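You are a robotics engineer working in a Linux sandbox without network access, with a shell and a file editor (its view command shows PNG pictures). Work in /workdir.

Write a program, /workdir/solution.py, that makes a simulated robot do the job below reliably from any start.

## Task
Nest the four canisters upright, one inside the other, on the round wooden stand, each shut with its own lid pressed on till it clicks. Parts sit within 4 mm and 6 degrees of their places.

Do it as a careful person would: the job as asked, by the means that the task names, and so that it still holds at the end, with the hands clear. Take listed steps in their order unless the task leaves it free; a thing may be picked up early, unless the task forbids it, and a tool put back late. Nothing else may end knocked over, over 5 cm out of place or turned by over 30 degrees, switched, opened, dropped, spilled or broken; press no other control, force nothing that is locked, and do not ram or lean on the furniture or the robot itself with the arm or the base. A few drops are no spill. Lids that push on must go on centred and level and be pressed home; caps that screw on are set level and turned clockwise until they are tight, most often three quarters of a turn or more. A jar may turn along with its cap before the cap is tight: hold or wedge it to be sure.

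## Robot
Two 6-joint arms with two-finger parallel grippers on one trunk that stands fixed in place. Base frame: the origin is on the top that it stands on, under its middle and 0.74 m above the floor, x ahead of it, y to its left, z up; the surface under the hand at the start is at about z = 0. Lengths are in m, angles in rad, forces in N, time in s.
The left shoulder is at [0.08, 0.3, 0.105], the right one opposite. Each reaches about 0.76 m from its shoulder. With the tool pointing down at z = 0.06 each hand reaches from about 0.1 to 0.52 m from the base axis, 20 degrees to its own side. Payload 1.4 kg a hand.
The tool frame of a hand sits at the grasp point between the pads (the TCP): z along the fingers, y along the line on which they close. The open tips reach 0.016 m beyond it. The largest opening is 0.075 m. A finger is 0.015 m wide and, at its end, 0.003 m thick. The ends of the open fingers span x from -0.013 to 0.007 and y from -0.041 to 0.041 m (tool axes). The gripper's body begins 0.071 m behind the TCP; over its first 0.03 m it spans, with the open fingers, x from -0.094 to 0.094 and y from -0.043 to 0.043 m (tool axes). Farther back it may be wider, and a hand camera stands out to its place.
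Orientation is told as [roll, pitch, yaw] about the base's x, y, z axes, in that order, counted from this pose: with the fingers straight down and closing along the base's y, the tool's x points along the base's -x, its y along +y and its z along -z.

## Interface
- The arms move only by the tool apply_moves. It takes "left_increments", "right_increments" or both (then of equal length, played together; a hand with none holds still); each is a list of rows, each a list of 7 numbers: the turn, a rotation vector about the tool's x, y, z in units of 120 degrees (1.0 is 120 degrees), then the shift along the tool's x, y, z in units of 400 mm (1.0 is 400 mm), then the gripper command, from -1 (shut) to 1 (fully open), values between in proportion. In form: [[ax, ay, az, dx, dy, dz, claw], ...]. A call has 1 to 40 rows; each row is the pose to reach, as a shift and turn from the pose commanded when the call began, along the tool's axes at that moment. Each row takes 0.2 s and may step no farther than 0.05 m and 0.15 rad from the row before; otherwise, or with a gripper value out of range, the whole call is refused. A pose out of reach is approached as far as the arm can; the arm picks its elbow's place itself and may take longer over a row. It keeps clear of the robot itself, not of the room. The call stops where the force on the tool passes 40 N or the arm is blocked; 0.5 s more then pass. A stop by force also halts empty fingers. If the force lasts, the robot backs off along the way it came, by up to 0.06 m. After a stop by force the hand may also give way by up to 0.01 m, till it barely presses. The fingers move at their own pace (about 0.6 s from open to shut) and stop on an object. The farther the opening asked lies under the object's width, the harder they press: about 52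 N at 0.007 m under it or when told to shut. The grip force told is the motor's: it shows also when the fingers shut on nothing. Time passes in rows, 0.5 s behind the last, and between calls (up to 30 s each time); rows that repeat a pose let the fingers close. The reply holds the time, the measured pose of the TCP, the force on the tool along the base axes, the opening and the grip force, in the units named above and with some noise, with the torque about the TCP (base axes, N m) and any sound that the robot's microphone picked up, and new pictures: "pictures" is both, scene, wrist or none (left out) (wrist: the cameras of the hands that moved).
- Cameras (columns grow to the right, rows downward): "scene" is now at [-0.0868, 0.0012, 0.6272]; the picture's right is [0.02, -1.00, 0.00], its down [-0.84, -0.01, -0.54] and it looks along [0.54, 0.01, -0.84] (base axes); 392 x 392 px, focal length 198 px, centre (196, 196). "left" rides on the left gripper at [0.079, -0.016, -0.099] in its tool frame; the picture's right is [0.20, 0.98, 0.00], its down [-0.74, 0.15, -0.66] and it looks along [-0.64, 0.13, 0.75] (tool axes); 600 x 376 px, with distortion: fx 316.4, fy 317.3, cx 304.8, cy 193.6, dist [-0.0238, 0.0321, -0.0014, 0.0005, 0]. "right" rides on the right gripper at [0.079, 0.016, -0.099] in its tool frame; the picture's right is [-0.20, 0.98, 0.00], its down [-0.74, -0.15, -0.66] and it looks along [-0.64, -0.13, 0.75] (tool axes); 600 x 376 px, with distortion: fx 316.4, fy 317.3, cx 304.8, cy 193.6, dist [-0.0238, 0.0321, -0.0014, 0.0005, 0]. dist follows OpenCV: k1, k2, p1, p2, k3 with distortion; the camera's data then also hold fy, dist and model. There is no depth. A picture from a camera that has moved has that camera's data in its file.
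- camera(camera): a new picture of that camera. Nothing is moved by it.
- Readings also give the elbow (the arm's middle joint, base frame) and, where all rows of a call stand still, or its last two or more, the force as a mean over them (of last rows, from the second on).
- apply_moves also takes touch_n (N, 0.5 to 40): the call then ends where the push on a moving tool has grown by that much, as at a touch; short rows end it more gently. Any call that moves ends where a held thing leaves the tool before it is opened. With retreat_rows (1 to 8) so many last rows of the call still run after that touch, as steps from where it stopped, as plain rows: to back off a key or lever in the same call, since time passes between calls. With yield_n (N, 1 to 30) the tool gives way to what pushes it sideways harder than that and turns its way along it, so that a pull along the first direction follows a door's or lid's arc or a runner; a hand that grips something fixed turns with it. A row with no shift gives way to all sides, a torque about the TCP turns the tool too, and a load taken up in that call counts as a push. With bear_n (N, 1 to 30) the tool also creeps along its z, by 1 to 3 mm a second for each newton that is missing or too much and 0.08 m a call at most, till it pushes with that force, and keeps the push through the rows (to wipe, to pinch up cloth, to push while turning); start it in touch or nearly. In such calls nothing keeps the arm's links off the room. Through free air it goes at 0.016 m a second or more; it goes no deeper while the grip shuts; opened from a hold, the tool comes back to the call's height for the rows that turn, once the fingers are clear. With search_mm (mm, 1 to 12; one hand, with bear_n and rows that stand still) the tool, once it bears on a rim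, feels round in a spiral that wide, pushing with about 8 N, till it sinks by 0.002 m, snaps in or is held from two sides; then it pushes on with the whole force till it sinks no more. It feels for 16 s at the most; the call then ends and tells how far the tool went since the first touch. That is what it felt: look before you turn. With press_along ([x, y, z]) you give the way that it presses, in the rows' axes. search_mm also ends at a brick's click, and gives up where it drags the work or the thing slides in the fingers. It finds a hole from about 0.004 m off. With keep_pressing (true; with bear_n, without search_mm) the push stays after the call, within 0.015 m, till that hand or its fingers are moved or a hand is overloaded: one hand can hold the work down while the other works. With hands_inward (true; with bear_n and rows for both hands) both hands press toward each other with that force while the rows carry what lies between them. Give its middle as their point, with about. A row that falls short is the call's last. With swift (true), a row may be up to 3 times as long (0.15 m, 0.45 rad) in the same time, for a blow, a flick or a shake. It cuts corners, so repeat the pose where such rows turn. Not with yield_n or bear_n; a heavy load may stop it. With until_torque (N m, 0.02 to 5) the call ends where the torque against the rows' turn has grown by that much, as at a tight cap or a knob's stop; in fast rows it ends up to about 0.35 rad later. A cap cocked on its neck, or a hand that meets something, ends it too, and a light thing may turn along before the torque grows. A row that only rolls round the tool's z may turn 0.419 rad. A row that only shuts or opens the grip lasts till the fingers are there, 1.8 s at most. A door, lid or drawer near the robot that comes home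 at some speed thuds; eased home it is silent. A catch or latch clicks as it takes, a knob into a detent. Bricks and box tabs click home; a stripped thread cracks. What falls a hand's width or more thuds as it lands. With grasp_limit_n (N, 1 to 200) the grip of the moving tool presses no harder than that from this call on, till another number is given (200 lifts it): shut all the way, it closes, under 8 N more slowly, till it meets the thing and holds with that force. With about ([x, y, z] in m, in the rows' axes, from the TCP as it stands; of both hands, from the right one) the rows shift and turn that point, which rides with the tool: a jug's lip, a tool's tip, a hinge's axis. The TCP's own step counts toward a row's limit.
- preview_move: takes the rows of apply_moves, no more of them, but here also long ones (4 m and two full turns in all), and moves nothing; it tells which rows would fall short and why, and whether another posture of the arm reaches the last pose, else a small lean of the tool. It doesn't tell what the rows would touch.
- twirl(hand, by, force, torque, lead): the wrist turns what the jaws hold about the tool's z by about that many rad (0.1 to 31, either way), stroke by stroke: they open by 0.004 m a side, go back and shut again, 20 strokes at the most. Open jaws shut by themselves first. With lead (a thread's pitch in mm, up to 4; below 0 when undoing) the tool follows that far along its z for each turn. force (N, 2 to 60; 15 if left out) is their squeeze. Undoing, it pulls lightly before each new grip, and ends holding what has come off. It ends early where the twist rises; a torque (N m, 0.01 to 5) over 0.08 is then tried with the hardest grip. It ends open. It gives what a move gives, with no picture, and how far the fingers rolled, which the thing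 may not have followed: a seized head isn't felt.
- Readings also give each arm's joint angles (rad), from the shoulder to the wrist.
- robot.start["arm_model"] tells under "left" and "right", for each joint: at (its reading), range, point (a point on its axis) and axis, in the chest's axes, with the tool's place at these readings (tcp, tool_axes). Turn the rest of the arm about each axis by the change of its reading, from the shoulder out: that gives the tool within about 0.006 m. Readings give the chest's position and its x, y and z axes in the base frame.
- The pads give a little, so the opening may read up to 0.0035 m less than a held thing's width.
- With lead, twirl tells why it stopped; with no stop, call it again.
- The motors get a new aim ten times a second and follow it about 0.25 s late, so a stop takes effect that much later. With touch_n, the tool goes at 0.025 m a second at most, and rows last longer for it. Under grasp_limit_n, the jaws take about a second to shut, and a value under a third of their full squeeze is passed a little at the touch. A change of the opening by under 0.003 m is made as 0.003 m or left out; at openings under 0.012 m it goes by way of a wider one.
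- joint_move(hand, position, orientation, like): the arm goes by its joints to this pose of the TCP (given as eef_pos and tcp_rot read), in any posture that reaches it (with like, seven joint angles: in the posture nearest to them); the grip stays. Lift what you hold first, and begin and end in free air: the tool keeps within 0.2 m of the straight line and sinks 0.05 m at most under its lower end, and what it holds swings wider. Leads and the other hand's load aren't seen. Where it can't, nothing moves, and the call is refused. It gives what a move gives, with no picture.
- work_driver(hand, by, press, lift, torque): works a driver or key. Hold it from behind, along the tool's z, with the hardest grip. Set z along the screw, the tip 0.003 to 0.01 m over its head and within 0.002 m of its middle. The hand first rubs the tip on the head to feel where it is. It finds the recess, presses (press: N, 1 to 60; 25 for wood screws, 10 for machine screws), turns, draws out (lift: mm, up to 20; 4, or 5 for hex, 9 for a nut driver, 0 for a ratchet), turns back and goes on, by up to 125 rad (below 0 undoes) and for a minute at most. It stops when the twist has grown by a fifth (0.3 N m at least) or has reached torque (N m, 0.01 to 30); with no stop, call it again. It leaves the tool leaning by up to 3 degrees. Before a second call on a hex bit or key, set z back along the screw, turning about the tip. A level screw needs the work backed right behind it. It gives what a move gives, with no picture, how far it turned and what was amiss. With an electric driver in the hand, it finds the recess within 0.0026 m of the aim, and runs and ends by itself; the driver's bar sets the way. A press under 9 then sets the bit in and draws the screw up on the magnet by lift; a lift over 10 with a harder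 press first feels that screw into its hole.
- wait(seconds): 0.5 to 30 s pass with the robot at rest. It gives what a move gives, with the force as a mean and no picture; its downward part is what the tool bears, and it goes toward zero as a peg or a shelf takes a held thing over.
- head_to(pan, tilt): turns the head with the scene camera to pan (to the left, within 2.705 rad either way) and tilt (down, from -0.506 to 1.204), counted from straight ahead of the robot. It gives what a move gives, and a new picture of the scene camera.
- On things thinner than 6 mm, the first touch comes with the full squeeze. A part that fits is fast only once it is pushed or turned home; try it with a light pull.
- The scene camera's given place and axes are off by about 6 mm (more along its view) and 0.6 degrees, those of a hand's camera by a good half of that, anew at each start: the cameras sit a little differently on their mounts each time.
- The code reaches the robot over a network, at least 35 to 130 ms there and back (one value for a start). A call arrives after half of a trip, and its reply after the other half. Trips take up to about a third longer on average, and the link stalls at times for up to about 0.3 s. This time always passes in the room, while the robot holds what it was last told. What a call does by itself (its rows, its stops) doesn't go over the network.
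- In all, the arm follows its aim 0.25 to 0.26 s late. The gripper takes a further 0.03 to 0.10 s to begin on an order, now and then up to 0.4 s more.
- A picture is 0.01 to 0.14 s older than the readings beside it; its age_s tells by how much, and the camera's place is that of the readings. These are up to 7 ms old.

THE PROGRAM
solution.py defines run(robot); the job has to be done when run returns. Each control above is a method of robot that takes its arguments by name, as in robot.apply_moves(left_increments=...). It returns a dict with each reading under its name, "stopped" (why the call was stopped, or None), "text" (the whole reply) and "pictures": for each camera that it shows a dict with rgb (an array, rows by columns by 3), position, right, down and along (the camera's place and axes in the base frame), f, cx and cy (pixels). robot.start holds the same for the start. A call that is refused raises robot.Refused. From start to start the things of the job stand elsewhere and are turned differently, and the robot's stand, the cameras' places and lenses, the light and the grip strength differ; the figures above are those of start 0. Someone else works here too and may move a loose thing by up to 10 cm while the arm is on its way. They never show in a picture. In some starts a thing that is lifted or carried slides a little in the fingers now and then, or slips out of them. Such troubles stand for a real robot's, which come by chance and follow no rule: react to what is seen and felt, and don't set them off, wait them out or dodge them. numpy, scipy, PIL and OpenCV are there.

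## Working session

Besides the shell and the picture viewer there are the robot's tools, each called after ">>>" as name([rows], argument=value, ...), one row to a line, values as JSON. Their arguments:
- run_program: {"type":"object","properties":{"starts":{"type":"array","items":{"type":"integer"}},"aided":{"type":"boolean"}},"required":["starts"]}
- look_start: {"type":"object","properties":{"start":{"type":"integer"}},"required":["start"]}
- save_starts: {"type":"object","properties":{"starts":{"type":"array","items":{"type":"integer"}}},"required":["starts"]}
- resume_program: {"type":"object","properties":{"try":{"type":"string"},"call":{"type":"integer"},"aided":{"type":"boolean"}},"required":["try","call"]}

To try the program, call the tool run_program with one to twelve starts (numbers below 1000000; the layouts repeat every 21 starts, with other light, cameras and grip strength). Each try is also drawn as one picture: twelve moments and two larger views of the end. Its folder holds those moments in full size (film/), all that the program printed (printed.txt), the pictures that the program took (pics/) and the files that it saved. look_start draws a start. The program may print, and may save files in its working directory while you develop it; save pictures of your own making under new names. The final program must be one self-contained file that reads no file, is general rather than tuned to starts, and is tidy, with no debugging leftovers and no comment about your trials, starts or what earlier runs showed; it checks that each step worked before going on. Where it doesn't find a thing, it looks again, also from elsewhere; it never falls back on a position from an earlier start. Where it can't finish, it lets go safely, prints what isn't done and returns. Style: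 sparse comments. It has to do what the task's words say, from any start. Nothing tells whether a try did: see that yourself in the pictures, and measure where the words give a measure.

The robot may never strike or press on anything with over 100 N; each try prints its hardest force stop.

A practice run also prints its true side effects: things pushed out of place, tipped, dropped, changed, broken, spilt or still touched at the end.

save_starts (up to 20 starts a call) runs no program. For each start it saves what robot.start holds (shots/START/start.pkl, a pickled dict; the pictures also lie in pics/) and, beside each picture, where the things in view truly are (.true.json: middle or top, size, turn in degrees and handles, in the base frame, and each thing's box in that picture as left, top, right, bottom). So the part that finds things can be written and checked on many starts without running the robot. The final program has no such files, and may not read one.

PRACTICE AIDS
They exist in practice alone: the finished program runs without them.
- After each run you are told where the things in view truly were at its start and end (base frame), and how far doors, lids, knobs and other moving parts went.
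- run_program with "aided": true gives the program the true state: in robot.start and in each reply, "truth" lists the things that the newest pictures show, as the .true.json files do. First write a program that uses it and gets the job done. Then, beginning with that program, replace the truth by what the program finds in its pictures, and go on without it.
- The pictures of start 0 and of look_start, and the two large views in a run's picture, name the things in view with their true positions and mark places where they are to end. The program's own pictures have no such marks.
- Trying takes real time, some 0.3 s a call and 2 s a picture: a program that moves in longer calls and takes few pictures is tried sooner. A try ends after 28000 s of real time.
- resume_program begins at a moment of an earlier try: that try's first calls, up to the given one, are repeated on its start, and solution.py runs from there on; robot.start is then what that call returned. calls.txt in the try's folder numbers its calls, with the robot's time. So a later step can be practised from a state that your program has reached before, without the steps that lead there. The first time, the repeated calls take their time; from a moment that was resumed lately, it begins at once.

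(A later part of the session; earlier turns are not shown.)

```bash
cd /workdir/dev; cat src/p4.py
```

```text
class Driver:
    """Moves the arms and takes pictures."""

    def __init__(self, robot):
        self.robot = robot
        self.belief = Belief()
        self.arms = [Arm(name, self.belief) for name in ('left', 'right')]
        self.planner = Planner(self.belief, self.arms)
        self.sounds, self.calls = '', 0
        self.first_view = self.head_view(robot.start)
        for arm in self.arms:
            arm.command, arm.view = arm.joints, View(robot.start['pictures'][arm.name])

    def take(self, reply):
        for arm in self.arms:
            arm.read(reply)
        return reply

    def call(self, control, **arguments):
        self.calls += 1
        try:
            reply = self.take(getattr(self.robot, control)(**arguments))
        except self.robot.Refused as refusal:
            raise Trouble(str(refusal)) from refusal
        self.sounds += str(reply.get('heard'))
        return reply

    def send(self, arm, postures, preview=False, **options):
        path = np.vstack([arm.command, postures])
        places, axes = arm.skeleton(path)[2]
        twists = turn_of(axes[1:] @ axes[:-1].swapaxes(1, 2))
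        steps = np.maximum(norm(np.diff(places, axis=0)) / .04, norm(twists) / .12)
        path = np.vstack([np.linspace(a, b, int(count) + 2)[1:] for a, b, count in zip(path, path[1:], steps)])
        path = path.clip(JOINT_LOW, JOINT_HIGH)
        for part in np.array_split(path, (len(path) + 39) // 40):
            (origin, frame), (places, axes) = arm.skeleton(arm.command)[2], arm.skeleton(part)[2]
            rows = np.c_[turn_of(frame.T @ axes) / (2 * np.pi / 3), (places - origin) @ frame / .4,
                         np.full(len(part), 2 * arm.grip / FULL_OPENING - 1)]
            moves = {arm.name + '_increments': rows.tolist()}
            if preview and 'fall short' in self.robot.preview_move(**moves)['text']:
                raise Trouble('the arm cannot press there')
            arm.trail(part, PLAY + STICTION)
            reply = self.call('apply_moves', **moves, **options)
            arm.command = arm.joints if reply['stopped'] else part[-1]
            if arm.load and ('left the tool' in str(reply['stopped'])
                             or arm.opening < min(arm.load_width / 2, arm.load_width - 2.5 * MM)):
                raise Trouble(f'the {self.note_drop(arm).name} slipped out')
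            if reply['stopped']:
                arm.in_step = False
                raise Trouble(reply['stopped'])
        return reply

    def note_drop(self, arm):
        """Supposes that the load has fallen straight down, on its seat or on the table."""
        thing, place = arm.load, self.belief.place(arm.load) * [1, 1, 0]
        arm.load = thing.holder = None
        arm.in_step = thing.confirmed = False
        if thing.is_full:
            print(f'The shut {thing.name} fell; what is in it may have shifted, and cannot be checked.')
        if isinstance(arm.errand, Thing):
            goal = self.planner.goal(thing, arm.errand)[0]
            if norm((goal - place)[:2]) < 20 * MM:
                thing.seat, place[2] = arm.errand, goal[2]
        self.belief.put(thing, place, 10 * MM, *((2 * MM, .05) if thing.seat else ()))
        return thing

    def get_in_step(self, arm):
        """Makes the commanded pose known; the hand has to be in free air."""
        place, axes = arm.skeleton(arm.joints)[2]
        joints = arm.joints
        self.call('joint_move', hand=arm.name, position=place.tolist(),
                  orientation=Rotation.from_matrix(axes @ DOWN).as_euler('xyz').tolist())
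        arm.command, arm.in_step = joints, True

    def drive(self, arm, wanted):
        """Takes the arm through postures, and gives by how much its joints then miss the last one."""
        lead = np.linspace(arm.lag(), arm.trim, len(wanted) + 1)[1:]
        self.send(arm, wanted + arm.sag(wanted) + lead)
        if arm.in_step and (abs(arm.lag()) > BLOCKED).any():
            arm.in_step = False
            self.send(arm, [arm.joints])
            raise Trouble('the hand is held up')
        return wanted[-1] - arm.joints

    def glide(self, arm, axes, *places):
        """Goes through the places in straight lines."""
        here, now = arm.pose()
        path, frames = [], []
        for place in places:
            twist = turn_of(axes @ now.T)
            parts = eased(1 + (norm(place - here) + .1 * norm(twist)) / (12 * MM))[:, None]
            path.append(here + parts * (place - here))
            frames.append(turn(parts * twist) @ now)
            here, now = place, axes
        return self.drive(arm, arm.posture(np.vstack(path), np.vstack(frames))[0])

    def settle(self, arm, place, axes, tolerance, slack=None, hop=HOP):
        """Goes to a true pose. The joints stick, so a miss is mended by coming down anew."""
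        for attempt in range(10):
            miss = self.glide(arm, axes, *[place + hop * UP] * (attempt > 0), place)
            arm.trim = (arm.trim + .6 * miss).clip(-BLOCKED / 2, BLOCKED / 2)
            miss = (place - arm.pose()[0]) / (1 + .15 * attempt)
            if norm(miss[:2]) < tolerance and abs(miss[2]) < (slack or 2 * tolerance + .5 * MM):
                return
        raise Trouble('the hand does not get there')

    def travel(self, arm, *goals):
        """Goes to the first of the postures to which there is a free way."""
        routes = (self.planner.route(arm, arm.joints, goal, arm.opening, arm.load and arm.hold(), cares)
                  for cares in ((2., 1.), (.7, .4)) for goal in goals)
        legs = next(filter(None, routes), None)
        if not legs:
            raise Trouble('no free way')
        postures = [arm.joints]
        for via, clearance in legs:
            way = via - postures[-1]
            step = np.clip(1.3 * clearance, 10 * MM, 24 * MM if arm.load and not arm.load.has_knob else 36 * MM)
            postures += [*(postures[-1] + eased(norm(way * LEVERS) / step)[:, None] * way), via]
        arm.trim, arm.parked, arm.free_z = np.zeros(6), False, 0.
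        self.drive(arm, np.array(postures[1:]))
        arm.free_z = arm.pose(postures[-1])[0][2]

    def back_off(self, arm):
        """Rises straight to the height at which the hand arrived."""
        place, axes = arm.pose()
        if place[2] < arm.free_z - 10 * MM:
            self.glide(arm, axes, np.r_[place[:2], arm.free_z])
        if not arm.in_step:
            self.get_in_step(arm)

    def bear_down(self, arm, force):
        """Lets the hand rest where it is and push straight down."""
        return self.send(arm, [arm.joints + arm.give(arm.joints, -force * UP)] * 2, preview=force > 0)

    def ease_off(self, arm):
        """Takes the push off, in two goes, as the arm springs back."""
        for _ in range(2):
            self.bear_down(arm, 0.)

    def set_grip(self, arm, opening, force=200):
        arm.grip = opening
        self.send(arm, [arm.command], grasp_limit_n=force)

    def mask_arms(self, view, arms):
        for arm in arms:
            for middle, radius in zip(*arm.links(arm.joints)):
                depth = (middle - view.eye) @ view.axes[:, 2]
                if depth > radius:
                    cv2.circle(view.blind, view.project(middle).round().astype(int).tolist(),
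                               int((radius + 15 * MM) * view.picture['f'] / depth), 1, -1)
            place, axes = arm.pose()
            view.cover(view.blind, place + arm.hand(arm.opening)[0] @ axes.T, 4)

    def head_view(self, reply):
        view = View(self.take(reply)['pictures']['scene'])
        self.mask_arms(view, self.arms)
        return view

    def snapshot(self, arm):
        return self.send(arm, [arm.command], pictures='wrist')

    def hand_view(self, arm, reply):
        view = arm.view = View(self.take(reply)['pictures'][arm.name])
        arm.mask_fingers(view)
        arm.aim(view)
        self.mask_arms(view, [other for other in self.arms if other is not arm])
        return view


class Worker(Driver):
    """Finds the things and does the job."""

    def __init__(self, robot):
        super().__init__(robot)
        self.things = self.belief.things

    # Finding things

    def survey(self):
        """Finds all the things; the area that they span is known to be table."""
        for arm in self.arms:
            if not arm.in_step:
                self.glide(arm, *arm.pose(arm.lookout(arm.heading(arm.pose()[0]), .34, .22))[::-1])
                self.get_in_step(arm)
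            self.park(arm)
        self.search([self.first_view] + self.head_views())
        self.sweep()
        self.find_all()
        footprints = [self.belief.place(thing) + ring(thing.radius, 0, around(16)) for thing in self.belief.present]
        self.planner.table = ConvexHull(np.vstack(footprints + [arm.base for arm in self.arms])[:, :2]).equations

    def head_views(self):
        return [self.head_view(self.call('head_to', pan=pan, tilt=.9)) for pan in (-.5, .5)]

    def glance(self, arm):
        """Looks with the head over the arm's side of the table, and tells whether something was moved."""
        view = self.head_view(self.call('head_to', pan=.4 * arm.side, tilt=.9))
        return sum(self.belief.follow(thing, view) for thing in self.belief.standing() if not thing.seat)

    def nearest_arm(self, thing):
        return min(self.arms, key=lambda arm: arm.reach(self.belief.place(thing)))

    def search(self, views):
        """Gives the things that are not found their likeliest places in the views, the surest first."""
        finds = {}
        while True:
            for thing in self.belief.present:
                if not thing.found and thing not in finds:
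                    finds[thing] = max((self.belief.spot(thing, view) for view in views), key=lambda find: find[1])
            best = max(finds, key=lambda thing: finds[thing][1] + .3 * (not thing.is_lid), default=None)
            if not best:
                return
            place, score = finds[best]
            if score > .25:
                self.belief.relocate(best, place)
            finds = {thing: find for thing, find in finds.items() if norm(find[0] - place) > thing.width + best.width}
            if not best.found:
                return

    def observe(self, arm, reply, things, reach=.65):
        """Tracks the things, nearest first; tells for each whether it was seen, missed or hidden."""
        view = self.hand_view(arm, reply)
        self.belief.drift(arm)
        distances = {thing: norm(self.belief.place(thing) - view.eye) for thing in things if thing.found}
        seen = {thing: self.belief.track(thing, view, arm) if distances[thing] < reach else None
                for thing in sorted(distances, key=lambda thing: (not thing.holder, distances[thing]))}
        for thing in seen:
            if seen[thing] is False and not thing.holder:
                thing.confirmed = False
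        return seen

    def look(self, arm, *needed):
        """Updates the belief from a new picture, and tells whether the last of the needed things showed in it."""
        seen = self.observe(arm, self.snapshot(arm), self.belief.present, .45)
        for thing in needed:
            if seen[thing] is False and not thing.holder:
                raise Trouble(f'the {thing.name} is not where it was')
        return bool(seen[needed[-1]])

    def lose(self, thing):
        if thing.seat is None or thing.seat.confirmed:
            thing.not_at.append(self.belief.place(thing))
            thing.found = thing.confirmed = thing.in_place = False
            thing.seat = None

    def sweep(self):
        """Looks over the table with both hands, which also shows how their cameras and readings are off."""
        shots = []
        for arm in self.arms:
            self.use(arm)
            self.set_grip(arm, FULL_OPENING)
            for reach, z, headings in ((.21, .19, (1.15, .6, .05, -.5, -1.)), (.36, .21, (-.8, -.3, .2, .7))):
                for heading in headings:
                    self.travel(arm, arm.lookout(heading * arm.side, reach, z))
                    shots.append((arm, self.snapshot(arm)))
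            arm.calibrate_mount([View(reply['pictures'][arm.name]) for each, reply in shots if each is arm])
        things = self.belief.present
        for _ in range(4):
            results = [self.observe(arm, reply, things) for arm, reply in shots]
            for thing in results[0]:
                if not thing.confirmed and any(result[thing] is False for result in results):
                    self.lose(thing)
            things = [thing for thing in self.belief.present if not thing.found]
            if not things:
                return
            self.search([self.hand_view(arm, reply) for arm, reply in shots])

    def go_to_see(self, arm, things, postures, costs):
        """Goes to that one of the postures from which the things show best for its cost."""
        gaps = self.planner.clearance(arm, *arm.pose(postures), arm.opening, arm.load and arm.hold())
        merits, now = 30 * np.minimum(gaps - 15 * MM, 0) - costs - 10 * (leeway(postures) < .03), arm.joints
        arm.mask_fingers(arm.view)
        for i, arm.joints in enumerate(postures):
            arm.aim(arm.view)
            merits[i] += np.mean([min(self.belief.share(thing, arm.view), .7) for thing in things])
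        arm.joints = now
        self.travel(arm, *postures[np.argsort(-merits)[:3]])

    def overlook(self, arm, things, aside=0.):
        """Takes the empty hand to where its camera looks down on the things."""
        place = self.belief.place(things[0]) + things[0].top * UP
        postures = np.array([arm.lookout(arm.heading(place) + aside + turned, reach, z) for turned in (-.2, 0, .2)
                             for reach in np.clip(arm.reach(place) - np.arange(0, .3, .05), .17, .5)
                             for z in (.12, .17, .22, .26)])
        places, axes = arm.pose(postures)
        rays = places + axes @ (CAMERA_AT * arm.mirror) - place
        self.go_to_see(arm, things, postures, abs(norm(rays) - .2) - .5 * rays[:, 2] / norm(rays))

    def inspect(self, thing):
        arm = self.nearest_arm(thing)
        self.use(arm)
        self.belief.loosen(thing, 5 * MM)
        for aside in (0, .35, -.35):
            if thing.confirmed or not thing.found:
                return
            self.overlook(arm, [thing], aside)
            if self.observe(arm, self.snapshot(arm), self.belief.present)[thing] is False and not thing.seat:
                break
        if not thing.confirmed:
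            self.lose(thing)

    def find_all(self):
        for attempt in range(6):
            for thing in self.belief.standing():
                if not thing.confirmed and (thing.seat is None or thing.seat.confirmed):
                    self.inspect(thing)
            if all(thing.confirmed for thing in self.belief.present):
                return
            if attempt % 3 == 2:
                for thing in self.belief.present:
                    thing.not_at = []
                self.sweep()
            elif not all(thing.found for thing in self.belief.present):
                for arm in self.arms:
                    self.park(arm)
                self.search(self.head_views())
        raise Trouble('cannot find the ' + ', '.join(t.name for t in self.belief.present if not t.confirmed))

    # Handling things

    def park(self, arm):
        if not arm.parked:
            self.travel(arm, arm.lookout(1.65 * arm.side, .22, .21))
            arm.parked = True

    def use(self, arm):
        for other in self.arms:
            if other is not arm:
                self.park(other)

    def approach(self, arm, hold, yaw, rise):
        """Brings the fingers down to the thing, looking at it on the way."""
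        thing = hold.thing
        start = self.belief.place(thing)

        def above(height):
            return hold.tool(self.belief.place(thing) + height * UP, yaw)

        self.set_grip(arm, hold.opening)
        self.travel(arm, arm.posture(*above(rise))[0])
        self.belief.loosen(thing, .5 * MM)
        seen = False
        for height, following, tolerance in ((HOVER, 5 * MM, 2 * MM), (5 * MM, 0., MM)):
            if height < rise and not seen:
                self.glide(arm, *above(height)[::-1])
            seen |= self.look(arm, thing)
            if norm(self.belief.place(thing) - start) > 12 * MM:
                raise Trouble(f'the {thing.name} has moved')
            self.settle(arm, *above(following), tolerance, 1.5 * tolerance)
        if not seen and not thing.seat:
            thing.confirmed = False
            raise Trouble(f'the {thing.name} does not show')

    def drag(self, arm, hold, yaw, spot):
        """Presses a fingertip on a lid and draws it to the spot."""
        thing = hold.thing
        self.approach(arm, hold, yaw, HOVER / 2)
        start, tip = self.belief.place(thing), arm.pose()[0]
        self.bear_down(arm, DRAG_FORCE)
        path = start + eased(norm(spot - start) / (10 * MM))[:, None] * (spot - start)
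        postures = arm.posture(*hold.tool(path, np.full(len(path), yaw)))[0]
        push = DRAG_FORCE * (.5 * (spot - start) / norm(spot - start) - UP)
        self.send(arm, postures + arm.sag(postures) + arm.give(postures, push))
        self.ease_off(arm)
        self.belief.put(thing, start + (arm.pose()[0] - tip) * [1, 1, 0], 10 * MM)
        thing.confirmed = False
        self.back_off(arm)

    def grasp(self, arm, hold, yaw, rise):
        thing = hold.thing
        self.approach(arm, hold, yaw, rise)
        self.set_grip(arm, 0., 10 + (4 if thing.has_knob else 12) * thing.weight)
        if not hold.width - 5 * MM < arm.opening < hold.width + 5 * MM:
            arm.in_step = False
            self.set_grip(arm, hold.opening)
            self.belief.loosen(thing, 5 * MM)
            raise Trouble(f'the grip on the {thing.name} failed')
        place, axes = arm.pose()
        frame = turn(yaw * UP)
        offset, doubt = (self.belief.place(thing) - place) @ frame, (1.5 * MM, .7 * MM, .012)
        if hold.tips:
            frame, doubt = frame @ turn([0, -hold.pitch, 0]), (3 * MM, 4 * MM, .06)
            offset = np.array([thing.radius - WALL / 2, 0, -FINGER[0, 0] - PINCHED * thing.height])
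        arm.load, arm.load_axes, thing.holder, thing.seat = thing, axes.T @ frame, arm, None
        arm.load_width, thing.in_place = arm.opening, False
        self.belief.put(thing, offset, *doubt)

    def pick(self, arm, hold, yaw):
        self.grasp(arm, hold, yaw, self.planner.lift(hold.thing)[0])
        self.back_off(arm)
        self.look(arm, hold.thing)
        self.glance(arm)

    def fetch(self, arm, hold, yaw, spot):
        """The pinch tips a far canister toward the hand, which rights it once it is near enough."""
        self.grasp(arm, hold, yaw, HOVER / 2)
        place, axes = hold.tool(spot + HOVER / 2 * UP, yaw)
        self.glide(arm, axes, place)
        self.glide(arm, turn(ring(hold.pitch - .28, 0, yaw + np.pi / 2)) @ axes, place + HOVER / 2 * UP)
        self.look(arm, hold.thing)

    def hover(self, arm, seat, yaw, offset, tolerance):
        place = self.planner.goal(arm.load, seat)[0]
        self.settle(arm, *arm.hold().tool(place + offset, yaw), tolerance)

    def peek(self, arm, seat, yaw, sides):
        """Holds the load beside the seat so that both show; tells whether they did."""
        place, rise, _ = self.planner.goal(arm.load, seat)
        grid = np.array([[-back, side * aside, -down] for back in (0, .6, 1.3, 2, 2.6) for side in sides
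                         for aside in (.4, .8, 1.3, 2) for down in (0, .4)])
        offsets = grid * [seat.radius, seat.radius, rise] @ turn(yaw * UP).T
        poses = arm.hold().tool(place + rise * UP + offsets, np.full(len(grid), yaw))
        self.go_to_see(arm, [seat], arm.posture(*poses)[0], 2 * norm(offsets))
        return self.look(arm, arm.load, seat)

    def let_go(self, arm):
        """Opens the hand; gives where the load was left."""
        thing = arm.load
        place = self.belief.place(thing)
        arm.load = thing.holder = None
        arm.in_step = False
        self.set_grip(arm, next(Hold.choices(thing)).opening)
        return place

    def press(self, arm, canister, yaw):
        """Sets the held lid on the canister and pushes harder and harder until it clicks."""
        lid = arm.load
        self.hover(arm, canister, yaw, (OVERLAP + 9 * MM) * UP, 1.5 * MM)
        self.look(arm, lid, canister)
        self.hover(arm, canister, yaw, (OVERLAP + 4 * MM) * UP, .6 * MM)
        goal = self.planner.goal(lid, canister)[0]
        self.glide(arm, *arm.hold().tool(goal - 2 * MM * UP, yaw)[::-1])
        self.bear_down(arm, 3.)
        try:
            if self.belief.place(lid)[2] < goal[2] + 4 * MM:
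                self.set_grip(arm, 0., 35)
                for force in np.arange(6., 35., 4.):
                    self.bear_down(arm, force)
                    if 'snap' in self.sounds:
                        return
                    if self.belief.place(lid)[2] < goal[2] - 10 * MM:
                        break
        finally:
            self.ease_off(arm)
        self.belief.loosen(canister, 2 * MM)
        self.belief.loosen(lid, MM, MM, .01)
        raise Trouble(f'the {lid.name} did not click')

    def shut(self, arm, canister, yaw):
        lid, self.sounds = arm.load, ''
        try:
            self.press(arm, canister, yaw)
        except Trouble:
            if 'snap' not in self.sounds or not arm.load:
                raise
        self.let_go(arm)
        canister.lid, lid.in_place, canister.in_place = lid, True, False
        for inner in [lid] + [other for other in self.belief.present if other.seat is canister]:
            canister.weight += inner.weight
            canister.is_full |= inner is not lid
            self.belief.present.remove(inner)
        self.belief.loosen(canister, 1.5 * MM)
        self.back_off(arm)

    def land(self, arm, seat, yaw, goal, height):
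        """Lowers the load from that height onto the goal, and leaves it there."""
        thing = arm.load
        tolerance = .7 * MM if isinstance(seat, Thing) and not seat.is_stand else 4 * MM
        self.settle(arm, *arm.hold().tool(goal - 1.5 * MM * UP, yaw), tolerance, 3 * MM, height + 1.5 * MM)
        self.belief.put(thing, np.r_[self.let_go(arm)[:2], goal[2]], 2 * MM)
        thing.seat = seat if isinstance(seat, Thing) else None
        self.back_off(arm)

    def nest(self, arm, seat, yaw):
        thing = arm.load
        height = seat.height - RECESS_Z + 5 * MM if seat.is_stand else 6 * MM
        self.hover(arm, seat, yaw, (height + 4 * MM) * UP, 1.5 * MM)
        self.look(arm, thing, seat)
        self.hover(arm, seat, yaw, height * UP, MM)
        self.land(arm, seat, yaw, self.planner.goal(thing, seat)[0], height)

    def centre(self, thing, seat):
        """Checks from above how well the thing stands in its seat, and corrects that."""
        arm = self.nearest_arm(seat)
        self.use(arm)
        self.belief.loosen(seat, MM)
        for aside in (0, .3, -.3):
            self.overlook(arm, [seat, thing], aside)
            seen = self.observe(arm, self.snapshot(arm), self.belief.present, .45)
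            if seen[thing] and seen[seat]:
                break
        else:
            raise Trouble(f'the {thing.name} does not show in its place')
        target = self.planner.goal(thing, seat)[0]
        miss = (self.belief.place(thing) - target) * [1, 1, 0]
        allowed = (4 if thing.lid else 2.8) if seat.is_stand else min(1.5 + .3 * thing.nudges, 2.8)
        thing.in_place = norm(miss) < allowed * MM
        if not thing.in_place:
            thing.nudges += 1
            arm, hold, yaw = self.planner.nudge(thing)
            arm.errand, arm.tries = seat, 0
            self.use(arm)
            self.grasp(arm, hold, yaw, HOVER)
            goal = np.r_[(self.belief.place(thing) - miss)[:2], target[2]]
            height = 17 * MM if seat.is_stand else 6 * MM
            for place in (goal + miss, goal):
                self.glide(arm, *arm.hold().tool(place + height * UP, yaw)[::-1])
            self.land(arm, seat, yaw, goal, height)

    def deliver(self, arm, seat):
        """Puts the load on its seat, which is a thing or a spot on the table."""
        thing, on_table = arm.load, not isinstance(seat, Thing)
        stance = self.planner.delivery(arm, arm.hold(), seat, .3)
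        if not stance:
            raise Trouble(f'no room to put the {thing.name} down')
        yaw = stance[0]
        rise = self.planner.goal(thing, seat)[1]
        self.belief.loosen(thing, .3 * MM, .3 * MM, .003)
        if not on_table:
            self.belief.loosen(seat, .5 * MM)
            if not sum(self.peek(arm, seat, yaw, sides) for sides in ([[1], [-1]] if thing.is_lid else [[1, -1]])):
                seat.confirmed = False
                raise Trouble(f'the {seat.name} does not show')
        self.travel(arm, arm.posture(*arm.hold().tool(self.planner.goal(thing, seat)[0] + rise * UP, yaw))[0])
        if on_table:
            self.look(arm, thing)
            self.land(arm, seat, yaw, seat, HOP)
        else:
            self.hover(arm, seat, yaw, rise * UP, 2 * MM)
            (self.shut if thing.is_lid else self.nest)(arm, seat, yaw)

    def advance(self, thing, seat):
        """Puts the thing on its seat, or does one move that helps toward that."""
        if thing.seat is seat and not thing.is_lid:
            return self.centre(thing, seat)
        move = self.planner.plan(thing, seat)
        if not move:
            raise Trouble(f'no way to bring the {thing.name} to the {seat.name}')
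        arm, hold, yaw, arm.errand = move
        arm.tries = 0
        self.use(arm)
        if self.glance(arm):
            return
        if hold.tips:
            self.fetch(*move)
        elif not hold.opening:
            self.drag(*move)
        else:
            self.pick(arm, hold, yaw)
            self.deliver(arm, arm.errand)

    def unload(self, arm):
        """Tries the delivery again, or else puts the load on the table."""
        seat = arm.errand
        arm.tries += 1
        if arm.tries > (3 if arm.load.has_knob else 1) or not isinstance(seat, Thing) or not seat.confirmed:
            if not all(thing.found for thing in self.belief.present):
                self.search(self.head_views())
            spots = self.planner.spots(arm.load, arm.pose()[0])
            seat = next((spot for care in (1., .3) for spot in spots
                         if self.planner.delivery(arm, arm.hold(), spot, care)), None)
            if seat is None:
                raise Trouble(f'no free spot for the {arm.load.name}')
        self.deliver(arm, seat)

    def free(self, arm):
        self.back_off(arm)
        if arm.load:
            self.unload(arm)

    def withdraw(self, arm):
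        """Takes the hand clear. A load that can go nowhere else is lowered until something bears it."""
        arm.errand = None
        with suppress(Trouble):
            self.free(arm)
        if arm.load:
            place, axes = arm.pose()
            path = place - np.linspace(0, self.belief.place(arm.load)[2], 30)[:, None] * UP
            with suppress(Trouble):
                self.send(arm, arm.posture(path, np.array([axes] * len(path)))[0], touch_n=8)
        if arm.load:
            self.let_go(arm)
        self.back_off(arm)
        self.park(arm)

    def undone(self):
        return [(self.things[thing], self.things[seat]) for thing, seat in STEPS if not self.things[thing].in_place]

    def work(self):
        troubles = []
        while self.undone() and self.calls < MOST_CALLS and all(troubles.count(each) < 7 for each in troubles):
            try:
                if self.planner.table is None:
                    self.survey()
                for arm in self.arms:
                    self.free(arm)
                self.find_all()
                self.advance(*self.undone()[0])
            except (Trouble, ValueError) as trouble:
                troubles.append(str(trouble))
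        for arm in self.arms * 2:
            with suppress(Trouble):
                self.withdraw(arm)
        for thing, seat in self.undone():
            print(f'Not done: the {thing.name} is not known to sit right on or in the {seat.name}.')
        if self.undone() and troubles:
            print('Last trouble:', troubles[-1])


def run(robot):
    Worker(robot).work()
```

```bash
cd /workdir/dev; cat src/p1.py
```

```text
"""Nests four lidded canisters on the wooden stand, working from the inside out.

The head camera finds things roughly. The hand cameras fit their outlines, and one Kalman filter
learns from these fits both where the things are and how far the arms' readings are off.
"""
from contextlib import suppress
from itertools import product

import cv2
import numpy as np
from scipy.sparse import csr_matrix
from scipy.sparse.csgraph import dijkstra
from scipy.spatial import ConvexHull
from scipy.spatial.transform import Rotation

MM = 1e-3
UP = np.array([0., 0., 1.])
DOWN = np.diag([-1., 1., -1.])

# name: colour, radius, height, weight in N
THINGS = {
    'stand': ('wood', 98 * MM, 22 * MM, 0.),
    'flour canister': ('yellow', 78 * MM, 123 * MM, 1.5),
    'sugar canister': ('orange', 62 * MM, 96 * MM, 1.),
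    'coffee canister': ('green', 46 * MM, 69 * MM, .5),
    'tea canister': ('brown', 30 * MM, 42 * MM, .2),
    'large lid': ('cream', 82 * MM, 28 * MM, .6),
    'medium lid': ('cream', 66 * MM, 28 * MM, .4),
    'small lid': ('cream', 50 * MM, 28 * MM, .25),
    'tiny lid': ('cream', 34 * MM, 28 * MM, .1),
}
STEPS = [('tiny lid', 'tea canister'), ('tea canister', 'coffee canister'), ('small lid', 'coffee canister'),
         ('coffee canister', 'sugar canister'), ('medium lid', 'sugar canister'), ('flour canister', 'stand'),
         ('sugar canister', 'flour canister'), ('large lid', 'flour canister')]
WALL, FLOOR = 2 * MM, 4 * MM
SKIRT, OVERLAP, KNOB_R = 12 * MM, 8 * MM, 11 * MM
RECESS_R, RECESS_Z = 80 * MM, 10 * MM
# The edges: which way they face (outward, upward), then in mm how much wider and higher they are than
# nominal and their rounding, where they show when they face the camera, and their weights in both cases
EDGES = {
    'lid': ((1, 1), (-.55, -.75, .65), (-.7, -1.05), (1, 1)),
    'skirt': ((1, -1), (.3, -.2, .35), (0, 0), (.4, 0)),
    'held lid': ((1, 1), (-.55, -.75, .65), (-.7, -1.05), (1, .5)),
    'held skirt': ((1, -1), (.3, -.2, .35), (0, 0), (1, 0)),
    'knob': ((1, 1), (1.55, 0, 1.85), (1.55, -1.), (.2, .2)),
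    'rim': ((1, 1), (-.1, .3, 1.15), (-.15, 0), (.9, .3)),
    'mouth': ((-1, 1), (-.15, .35, .7), (-.2, .85), (.9, .3)),
    'stand': ((1, 1), (-.85, -.95, 1.65), (-1., -1.95), (1, 1)),
    'recess': ((-1, 1), (.35, .25, 0), (.25, .45), (.6, .6)),
    'foot': ((1, -1), (0, 0, 3.), (0, 0), (0, 0)),
}

# The left arm; the right one is its mirror image.
BASE = np.array([.06, .3, 0.])
SHOULDER_R, SHOULDER_Z = .02, .105
UPPER_ARM, FOREARM, FOREARM_BEND, WRIST_LINK = .264, .25224, .2402, .074
WRIST = np.array([-.044, 0., -.1662])
JOINT_LOW = np.array([-2.2, -1.3, .27, -1.52, .06, -2.03])
JOINT_HIGH = np.array([2.2, 2., 3.03, 1.52, 3.08, 2.03])
STIFFNESS = np.array([80., 80., 80., 10., 10., 10.])
PLAY = np.array([.0024, 0, 0, 0, 0, 0])
STICTION = np.array([.005, 9, 9, 9, 9, 9])
LEVERS = np.array([.45, .45, .35, .25, .17, .1])
BLOCKED = np.array([.04, .05, .05, .09, .09, .09])
FULL_OPENING = 75 * MM
ROOMY, TIGHT = 28 * MM, 10 * MM
HOVER, HOP = 40 * MM, 8 * MM
DRAG_FORCE = 10.
PINCHED = .75
MOST_CALLS = 800
# Cross-sections of a finger: z, near x, far x, thickness
FINGER = np.array([[15.3, 6, -7.3, 2.5], [-11.5, 6.2, -26.4, 7.3], [-52, 6.3, -55, 24], [-62, 6.3, -62, 24]]) * MM
CAMERA_AT = np.array([79., -16.3, -98.6]) * MM
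CAMERA_TURN = np.array([-.5998, -.4883, 1.304])
# Expected size of the errors: base shift and tilt, joint offsets and gains, flex, link lengths and
# twists, tool shift and turn, focal length and picture centre
ERROR_SPREAD = np.r_[.008, .004, .003, [.02] * 3, [.03] * 5, [.008] * 6, [.003] * 3, [.004] * 2, [.005] * 3,
                     [.001] * 3, [.008] * 3, .005, 3., 3.]


class Trouble(Exception):
    """A step did not go as planned."""


def turn(vector):
    return Rotation.from_rotvec(vector).as_matrix()


def turn_of(matrix):
    return Rotation.from_matrix(matrix).as_rotvec()


def norm(vectors):
    return np.linalg.norm(vectors, axis=-1)


def ramp(value, low, high):
    return np.clip((value - low) / (high - low), 0, 1)


def ring(radius, z, angles):
    return np.stack([radius * np.cos(angles), radius * np.sin(angles), z + 0 * angles], -1)


def around(count):
    return np.arange(count) * 2 * np.pi / count


def eased(steps):
    """Fractions of a way that starts and ends gently, and is about that many steps long."""
    count = int(1.5 * steps) + 1
    return (1 - np.cos(np.pi * np.arange(1, count + 1) / count)) / 2


class Thing:
    """A stand, canister or lid. Its origin is the middle of its underside."""

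    def __init__(self, name, first):
        self.name = name
        self.colour, self.radius, self.height, self.weight = THINGS[name]
        self.is_lid, self.is_stand = self.colour == 'cream', self.colour == 'wood'
        self.slot = slice(first, first + 5)
        self.lid = self.holder = self.seat = None
        self.found = self.confirmed = self.is_full = self.in_place = False
        self.not_at, self.nudges = [], 0

    @property
    def has_knob(self):
        return self.is_lid or self.lid is not None

    @property
    def lid_z(self):
        return 0. if self.is_lid else self.height - OVERLAP

    @property
    def top(self):
        return self.lid_z + self.lid.height if self.lid else self.height

    @property
    def width(self):
        return (self.lid or self).radius

    @property
    def stack(self):
        """The thing and all that it stands in."""
        return [self] + (self.seat.stack if self.seat else [])

    def solids(self):
        """Hollow cylinders: inner radius, outer radius, bottom, top."""
        r, h, z = self.radius, self.height, self.lid_z
        if self.is_stand:
            return [(RECESS_R, r, 0, h), (-1, r, 0, RECESS_Z)]
        solids = [] if self.is_lid else [(r - WALL, r, 0, h), (-1, r, 0, FLOOR)]
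        if self.has_knob:
            solids += [(-1, self.width, z, z + SKIRT), (-1, KNOB_R, z + SKIRT, self.top)]
        return solids

    def drums(self):
        """The parts that make up the silhouette: colour, radius, bottom, top."""
        drums = [] if self.is_lid else [(self.colour, self.radius, 0, self.lid_z if self.lid else self.height)]
        if self.has_knob:
            drums.append(('cream', self.width - .2 * MM, self.lid_z, self.lid_z + SKIRT))
        return drums

    def edges(self, eye):
        """Edge points as seen from eye: place, tangent, weight, whether convex, silhouette colour."""
        groups = []

        def add_ring(radius, z, edge, near='', far=''):
            facing, (wider, higher, rounding), shaded, weights = EDGES[edge]
            angles = around(int(np.clip(radius / MM * (2.4 if self.holder else 1.3), 20, 84)))
            toward = ring(1, 0, angles) @ eye - radius
            grazing = np.c_[eye[2] - z + 0 * toward, -toward] / np.hypot(eye[2] - z, toward)[:, None]
            grazing *= np.sign(grazing @ facing)[:, None]
            is_silhouette = (grazing * facing >= 0).all(1)
            shifts = MM * np.where(is_silhouette[:, None], rounding * (grazing - facing) + [wider, higher], shaded)
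            groups.append((ring(radius + shifts[:, 0], z + shifts[:, 1], angles), ring(1, 0, angles + np.pi / 2),
                           np.where(is_silhouette, *weights), 0 * angles + facing[0], np.where(toward > 0, near, far)))

        if self.has_knob:
            add_ring(self.width, self.lid_z + SKIRT, 'held lid' if self.holder else 'lid', 'cream', 'cream')
            add_ring(self.width, self.lid_z, 'held skirt' if self.holder else 'skirt')
            add_ring(KNOB_R, self.top, 'knob')
        elif self.is_stand:
            add_ring(self.radius, self.height, 'stand', far=self.colour)
            add_ring(RECESS_R, self.height, 'recess')
        else:
            add_ring(self.radius, self.height, 'rim', far=self.colour)
            add_ring(self.radius - WALL, self.height, 'mouth')
        if not self.is_lid:
            add_ring(self.radius, 0, 'foot', near=self.colour)
            z = np.arange(6 * MM, self.height - OVERLAP, 6 * MM)
            for sign in (-1, 1):
                angle = np.arctan2(eye[1], eye[0]) + sign * np.arccos(min(self.radius / norm(eye[:2]), 1))
                groups.append((ring(self.radius - MM, z, angle + 0 * z), np.outer(0 * z + sign, UP), 0 * z, 0 * z + 1,
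                               np.full(len(z), self.colour)))
        return [np.concatenate(column) for column in zip(*groups)]

    def hides(self, points, eye):
        """Which of the points lie behind this thing; all in its own frame."""
        rays = eye - points
        rise = np.where(abs(rays[:, 2]) < 1e-9, 1e-9, rays[:, 2])
        nearest = -(points[:, :2] * rays[:, :2]).sum(1) / ((rays[:, :2] ** 2).sum(1) + 1e-12)
        hidden = np.zeros(len(points), bool)
        for inner, outer, low, high in self.solids():
            skin = min(1.8 * MM, .4 * (outer - inner))
            ends = np.sort([(low + skin - points[:, 2]) / rise, (high - skin - points[:, 2]) / rise], 0).clip(0, 1)
            steps = np.vstack([ends, nearest.clip(*ends)])
            radii = norm(points[:, :2] + steps[..., None] * rays[:, :2])
            hidden |= (ends[1] > ends[0]) & (radii.min(0) < outer - skin) & (radii.max(0) > inner + skin)
        return hidden


class View:
    """A picture with its camera."""

    def __init__(self, picture):
        self.picture = picture
        self.eye = np.array(picture['position'], float)
        axes = np.column_stack([picture['right'], picture['down'], picture['along']])
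        self.axes = Rotation.from_matrix(axes).as_matrix()
        self.lens = np.zeros(3)
        rgb = np.asarray(picture['rgb'], np.float32)
        self.light = cv2.GaussianBlur(rgb + 25, (0, 0), .45)
        self.blind = np.zeros(rgb.shape[:2], np.uint8)
        tone = np.log(cv2.GaussianBlur(rgb, (0, 0), .7) + 10)
        chroma = tone[..., :2] - tone[..., 1:]
        grey = chroma[(abs(chroma - .04).max(2) < .16) & (tone[..., 1] > 4)]
        chroma -= np.median(grey, 0) if len(grey) > 500 else .05
        red, yellow = chroma[..., 0], chroma[..., 1]
        warm = ramp(1.6 * red - yellow, -.15, .1)
        self.neutral = ramp(norm(chroma), .5, .3)
        self.likeness = {
            'green': ramp(yellow, .1, .35) * ramp(red, .14, .02),
            'yellow': ramp(yellow, .2, .5) * ramp(red, .02, .12) * (1 - warm),
            'orange': ramp(red, .3, .55) * warm,
            'brown': ramp(red - .4 * yellow, .05, .2) * warm * ramp(yellow, .7, .45),
            'wood': ramp(red - .4 * yellow, .03, .15) * warm * ramp(red, .7, .5),
            'cream': tone[..., 2] / .3,
        }

    def project(self, points):
        c = self.picture
        local = (points - self.eye) @ self.axes
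        depth = np.maximum(local[..., 2], 1e-3)
        x, y = (local[..., 0] / depth).clip(-5, 5), (local[..., 1] / depth).clip(-5, 5)
        k1, k2, p1, p2 = c.get('dist', np.zeros(5))[:4]
        square = x * x + y * y
        radial = 1 + np.minimum(square, 2) * (k1 + k2 * np.minimum(square, 2))
        u = c['f'] * (x * radial + 2 * p1 * x * y + p2 * (square + 2 * x * x))
        v = c.get('fy', c['f']) * (y * radial + p1 * (square + 2 * y * y) + 2 * p2 * x * y)
        pixels = np.stack([u, v], -1) * (1 + self.lens[0]) + [c['cx'], c['cy']] + self.lens[1:]
        return np.where(local[..., 2:] > .01, pixels, -1e3)

    def normals(self, points, tangents):
        along = self.project(points + 1e-4 * tangents) - self.project(points)
        return along[..., ::-1] * [-1, 1] / (norm(along)[..., None] + 1e-12)

    def cover(self, mask, points, border):
        """Marks the convex hull of the points in the mask."""
        pixels = self.project(points)
        pixels = pixels[pixels[:, 0] != -1e3]
        if len(pixels) > 2:
            hull = cv2.convexHull(pixels.round().astype(np.int32))
            cv2.fillConvexPoly(mask, hull, 1)
            cv2.polylines(mask, [hull], True, 1, 2 * border + 1)

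    @staticmethod
    def read(image, pixels):
        rows, columns = image.shape[:2]
        return image[pixels[..., 1].astype(int).clip(0, rows - 1), pixels[..., 0].astype(int).clip(0, columns - 1)]

    def sees(self, pixels, blind=None):
        inside = ((pixels > 4) & (pixels < np.array(self.blind.shape[::-1]) - 4)).all(-1)
        return inside & (self.read(self.blind if blind is None else blind, pixels) == 0)

    def contrast(self, colour, inside, outside):
        """How much more the inside pixels look like the colour than the outside ones, from -1 to 1."""
        image = self.likeness[colour]
        step = (self.read(image, inside) - self.read(image, outside)).clip(-1, 1)
        return step * self.read(self.neutral, inside) if colour == 'cream' else step

    def nearest_edges(self, pixels, normals, reach):
        """For each pixel, the offset along its normal to the likeliest edge, and how good that edge is."""
        length = np.ceil(max(3, 2.5 * reach))
        steps = np.arange(-length - 1, length + 1.01, .5)
        profile = 0
        for aside in (-1.5, 0, 1.5):
            middle = pixels + aside * normals[:, ::-1] * [-1, 1] - .5
            at = (middle[:, None] + steps[:, None] * normals[:, None]).astype(np.float32)
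            profile = profile + cv2.remap(self.light, at, None, cv2.INTER_CUBIC, borderMode=cv2.BORDER_REPLICATE)
        slope = (profile[:, 2:] - profile[:, :-2]) / profile.mean(1, keepdims=True)
        grey = slope.mean(2)
        strength = np.sqrt(grey ** 2 + 3 * ((slope - grey[..., None]) ** 2).sum(2))
        before, here, after = strength[:, :-2], strength[:, 1:-1], strength[:, 2:]
        peak = (here >= before) & (here > after) & (here > .015)
        offset = steps[2:-2] + peak * .25 * (before - after) / np.minimum(before - 2 * here + after, -1e-9)
        score = peak * here / (here + .08) * np.exp(-.5 * (offset / reach) ** 2)
        best = np.arange(len(pixels)), score.argmax(1)
        return offset[best], score[best]

    def by_shift(self, points, normals):
        """How many pixels an edge moves along its normal for each metre that its point moves."""
        local = (points - self.eye) @ self.axes
        inward = -(normals * local[:, :2]).sum(1) / local[:, 2]
        return (np.c_[normals, inward] * self.picture['f'] / local[:, 2:]) @ self.axes.T

    def match(self, drums, places, blind):
        """How well the silhouette of the drums shows at each of the places, from -1 to 1."""
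        total = seen = whole = 0
        to_eye = self.eye - places
        heading = np.arctan2(to_eye[:, 1], to_eye[:, 0])[:, None]
        for colour, radius, low, high in drums:
            half = np.arccos(np.minimum(radius / norm(to_eye[:, :2]), 1))[:, None]
            near, far, rise = np.linspace(-1, 1, 9), np.linspace(0, 1, 15), np.array([.33, .67])
            angles = np.hstack([half * near, half + 0 * rise, half + 2 * (np.pi - half) * far, -half + 0 * rise])
            z = low + (high - low) * np.r_[0 * near, rise, 0 * far + 1, rise[::-1]]
            pixels = self.project(places[:, None] + ring(radius, z, heading + angles))
            along = np.roll(pixels, -1, 1) - np.roll(pixels, 1, 1)
            length = norm(along) + 1e-9
            centre = pixels.mean(1, keepdims=True)
            margin = 1.2 + .07 * norm(pixels - centre).mean(1)[:, None, None]
            outward = margin * along[..., ::-1] * [-1, 1] / length[..., None]
            step = np.minimum(self.contrast(colour, pixels - outward, pixels + outward),
                              self.contrast(colour, .6 * pixels + .4 * centre, pixels + outward) + .2)
            step = 2 * step - 1 if colour == 'cream' else step
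            weight = length * (self.sees(pixels + outward, blind) & self.sees(pixels - outward, blind))
            total, seen, whole = total + (weight * step).sum(1), seen + weight.sum(1), whole + length.sum(1)
        return total / np.maximum(seen + .15 * whole + 10, .6 * whole), seen / whole


class Belief:
    """Kalman filter over the arms' errors and the things' poses."""

    def __init__(self):
        count = len(ERROR_SPREAD)
        self.things = {name: Thing(name, 2 * count + 5 * i) for i, name in enumerate(THINGS)}
        self.present = list(self.things.values())
        self.mean = np.zeros(2 * count + 5 * len(THINGS))
        self.cov = np.diag(np.r_[ERROR_SPREAD, ERROR_SPREAD, np.ones(5 * len(THINGS))] ** 2)
        self.random = np.random.default_rng(0)

    def standing(self, *without):
        return [t for t in self.present if t.found and not t.holder and t not in without]

    def place(self, thing):
        return self.pose(thing)[0]

    def pose(self, thing):
        origin, axes = thing.holder.load_frame() if thing.holder else (np.zeros(3), np.eye(3))
        state = self.mean[thing.slot]
        return origin + axes @ state[:3], axes @ turn(np.r_[state[3:], 0])

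    def put(self, thing, place, across, height=.05 * MM, tilt=.001):
        self.mean[thing.slot] = np.r_[place, 0, 0]
        self.cov[thing.slot], self.cov[:, thing.slot] = 0, 0
        self.loosen(thing, across, height, tilt)
        thing.found = True

    def relocate(self, thing, place):
        """Takes a new rough place for the thing, and for what stands in it."""
        shift = place - self.place(thing)
        for each in self.present:
            if thing in each.stack:
                self.put(each, self.place(each) + shift, 15 * MM)
                each.confirmed = each.in_place = False

    def loosen(self, thing, across, height=0., tilt=0.):
        self.cov[thing.slot, thing.slot] += np.diag([across, across, height, tilt, tilt]) ** 2

    def drift(self, arm):
        """Allows for the errors that the arm's model does not follow from one posture to another."""
        index = arm.slot.start + np.r_[0:3, 28:31]
        way, arm.looked_from = norm((arm.joints - arm.looked_from) * LEVERS), arm.joints
        self.cov[index, index] += np.repeat([.6 * MM, .0015], 3) ** 2 * min(way / .3, 1)

    def unhidden(self, view, points, owner):
        free = np.ones(len(points), bool)
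        for thing in self.present:
            if thing.found or thing is owner:
                origin, axes = self.pose(thing)
                free &= ~thing.hides((points - origin) @ axes, (view.eye - origin) @ axes)
        return free

    def outline(self, thing, view, origin, axes):
        """The thing's edges at the given pose, less those that things hide."""
        points, tangents, *rest = thing.edges((view.eye - origin) @ axes)
        believed, believed_axes = self.pose(thing)
        free = self.unhidden(view, believed + points @ believed_axes.T, thing)
        return [origin + points[free] @ axes.T, tangents[free] @ axes.T] + [column[free] for column in rest]

    def share(self, thing, view):
        """How much of the thing's edges the view should show, from 0 to 1."""
        points, _, weights, *_ = self.outline(thing, view, *self.pose(thing))
        shown = weights[view.sees(view.project(points))].sum()
        return shown / thing.edges(np.ones(3))[2].sum() * (shown > 15)

    def spot(self, thing, view, within=9.):
        """Searches the table round the thing's last place; gives the likeliest place and its score."""
        blind = view.blind.copy()
        for other in self.present:
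            if other.found and other is not thing:
                origin, axes = self.pose(other)
                for _, radius, low, high in other.drums():
                    shell = np.vstack([ring(radius, z, around(24)) for z in (low, high)])
                    view.cover(blind, origin + shell @ axes.T, 1)
        places = np.mgrid[0:.9:.005, -1.1:1.1:.005, 0:1].reshape(3, -1).T
        places = places[(norm(abs(places) - BASE) < .83) & (norm(places - self.mean[thing.slot][:3]) < within)]
        middles = view.project(places + UP * thing.top / 2)
        likely = view.sees(middles, 0 * blind)
        if not thing.has_knob:
            likely &= view.read(cv2.dilate(view.likeness[thing.colour], np.ones((5, 5))), middles) > .3
        for other in self.standing(thing):
            if other.top > self.place(thing)[2] + MM and abs(self.place(other)[2]) < 2 * MM:
                likely &= norm((places - self.place(other))[:, :2]) > thing.width + other.width - 20 * MM
        for place in thing.not_at:
            likely &= norm(places - place) > 30 * MM
        if not likely.any():
            return np.zeros(3), -1.
        places = places[likely]
        scores = np.concatenate([view.match(thing.drums(), part, blind)[0]
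                                 for part in np.array_split(places, len(places) // 4000 + 1)])
        fine = np.mgrid[-3:4, -3:4, 0:1].reshape(3, -1).T * 1.3 * MM
        places = (places[np.argsort(-scores)[:8], None] + fine).reshape(-1, 3)
        scores = view.match(thing.drums(), places, blind)[0]
        best = places[scores.argmax()]
        return best, scores.max() - max(norm(abs(best) - BASE) - .68, 0)

    def follow(self, thing, view):
        """Takes the place at which the thing shows, if that is clearly another one; tells whether it is."""
        if thing.is_lid and view.match(thing.drums(), self.place(thing)[None], view.blind)[1] < .8:
            return False
        place, score = self.spot(thing, view, .13)
        has_moved = score > max(self.spot(thing, view, 22 * MM)[1] + .15, .42)
        if has_moved:
            self.relocate(thing, place)
        return has_moved

    def link(self, thing, arm, origin):
        """How the state moves what the camera sees: the thing's shift and tilt, the lens, the edges' bias."""
        link = np.zeros((10, len(self.mean)))
        if thing.holder:
            axes = thing.holder.load_frame()[1]
            link[:3, thing.slot][:, :3], link[3:5, thing.slot][:, 3:] = axes, axes[:2, :2]
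        else:
            link[:5, thing.slot] = np.eye(5)
            shifts, turns = np.split(arm.error_basis(arm.joints), 2)
            link[:3, arm.slot] = -shifts - np.cross(turns.T, origin - arm.pose()[0]).T
            link[3:5, arm.slot] = -turns[:2]
        link[5:8, arm.slot][:, -3:] = np.eye(3)
        return link

    def guess(self, view, outline, origin, prior):
        """The shift and tilt, within the prior, at which the colours fit the silhouette best."""
        points, tangents, _, _, colours = (column[outline[4] != ''] for column in outline)
        normals = view.normals(points, tangents)
        root, stiffness = np.linalg.cholesky(prior[:5, :5]), np.linalg.inv(prior[:5, :5])
        blur = np.sqrt(np.trace(prior[:3, :3])) * view.picture['f'] / norm(view.eye - origin)
        seeds, scale, count = np.zeros((1, 5)), 1.2, 1500
        while len(points) > 5:
            tries = self.random.normal(size=(count, 5)) @ root.T * scale + seeds[np.arange(count) % len(seeds)]
            tries = np.vstack([seeds, tries])
            tilts = np.c_[tries[:, 3:], 0 * tries[:, 0]]
            pixels = view.project(points + tries[:, None, :3] + np.cross(tilts[:, None], points - origin))
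            outward = normals * (1.5 + .2 * scale * blur)
            steps = sum((colours == colour) * view.contrast(colour, pixels - outward, pixels + outward)
                        for colour in np.unique(colours))
            seen = view.sees(pixels)
            score = (steps * seen).sum(1) / (seen.sum(1) + 12) - .008 * (tries @ stiffness * tries).sum(1)
            seeds, scale, count = tries[np.argsort(-score)[:12]], scale * .4, 500
            if scale * blur < 1.5:
                break
        return np.r_[seeds[0], np.zeros(5)]

    def fit(self, thing, view, prior, state):
        """Fits the edges; gives the result, its information and how well the picture bears it out."""
        believed, believed_axes = self.pose(thing)
        stiffness = np.linalg.inv(prior)
        centre = np.array([view.picture['cx'], view.picture['cy']])
        for reach in (3, 2, 1.5, 1, .8, .7, .7):
            origin = believed + state[:3]
            outline = self.outline(thing, view, origin, turn(np.r_[state[3:5], 0]) @ believed_axes)
            seen = view.sees(view.project(outline[0]))
            points, tangents, weights, convex, colours = (column[seen] for column in outline)
            if weights.sum() < 12:
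                return None
            pixels, normals = view.project(points), view.normals(points, tangents)
            by_shift = view.by_shift(points, normals)
            rows = np.c_[by_shift, np.cross(points - origin, by_shift)[:, :2],
                         (normals * (pixels - centre)).sum(1), normals, convex, 1 + 0 * convex]
            pixels = pixels + normals * (rows[:, 5:] @ state[5:])[:, None]
            offsets, scores = view.nearest_edges(pixels, normals, reach)
            weighted = rows.T * weights * scores / (.6 * reach) ** 2
            information, pull = weighted @ rows, weighted @ (offsets + rows @ state)
            state = np.linalg.solve(information + stiffness, pull)
        steps = sum((colours == colour) * view.contrast(colour, pixels - 2.5 * normals, pixels + 2.5 * normals)
                    for colour in np.unique(colours) if colour)
        contrast = np.sum(steps) / ((colours != '').sum() + 4)
        return state, information, pull, (weights * scores).sum() / (weights.sum() + 5), contrast

    def track(self, thing, view, arm):
        """Updates the belief from one thing in a hand camera's picture.

        Gives True if it was seen, False if it is not where it should be, None if too little of it shows.
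        """
        arm.aim(view)
        origin, axes = self.pose(thing)
        outline = self.outline(thing, view, origin, axes)
        share, away = self.share(thing, view), norm(view.eye - origin)
        if share < .2 or away > .65:
            return None
        link = self.link(thing, arm, origin)
        noise = np.diag(np.r_[[.1 * MM + away * 1.3e-3] * 3, .004, .004, 1e-4, .1, .1, .3, .3] ** 2)
        tight = link @ self.cov @ link.T + noise
        loose = tight + np.diag(np.r_[6 * MM, 6 * MM, 1.5 * MM, .01, .01, np.zeros(5)] ** 2)
        starts = [np.zeros(10), self.guess(view, outline, origin, loose)]
        if thing.holder:  # It may have slid down in the fingers.
            loose[2, 2] += (4 * MM) ** 2
            starts += [-slide * np.eye(10)[2] for slide in (4 * MM, 7 * MM)]
        fits = [fit for fit in (self.fit(thing, view, loose, start) for start in starts) if fit]
        if not fits:
            return None
        state, information, pull, support, contrast = max(
            fits, key=lambda fit: fit[3] + .3 * fit[4] - 12 * norm(fit[0][:3]) * bool(thing.holder))
        if support + .15 * max(contrast, 0) < .35 or (contrast < .15 and not thing.confirmed):
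            return False if share > (.5 if arm.load else .35) else None
        is_sure = support + .15 * contrast > .45 + 4 * norm(state[:3]) * (thing.confirmed and not thing.holder)
        if not (is_sure or thing.confirmed):
            return None

        def surprise(prior):
            return (np.linalg.slogdet(np.eye(10) + prior @ information)[1]
                    - pull @ np.linalg.solve(information + np.linalg.inv(prior), pull))

        if surprise(tight) > surprise(loose) + 14:
            if not is_sure:
                return None
            self.loosen(thing, *((3 * MM, 6 * MM, .015) if thing.holder else (6 * MM,)))
        noise[:3, :3] += np.eye(3) * (.03 * norm(state[:3])) ** 2
        prior = link @ self.cov @ link.T + noise
        gain = np.linalg.solve(prior, link @ self.cov).T
        posterior = np.linalg.inv(information + np.linalg.inv(prior))
        self.mean += gain @ posterior @ pull
        self.cov -= gain @ (prior - posterior) @ gain.T
        self.cov = (self.cov + self.cov.T) / 2
        thing.confirmed = True
        return True
```

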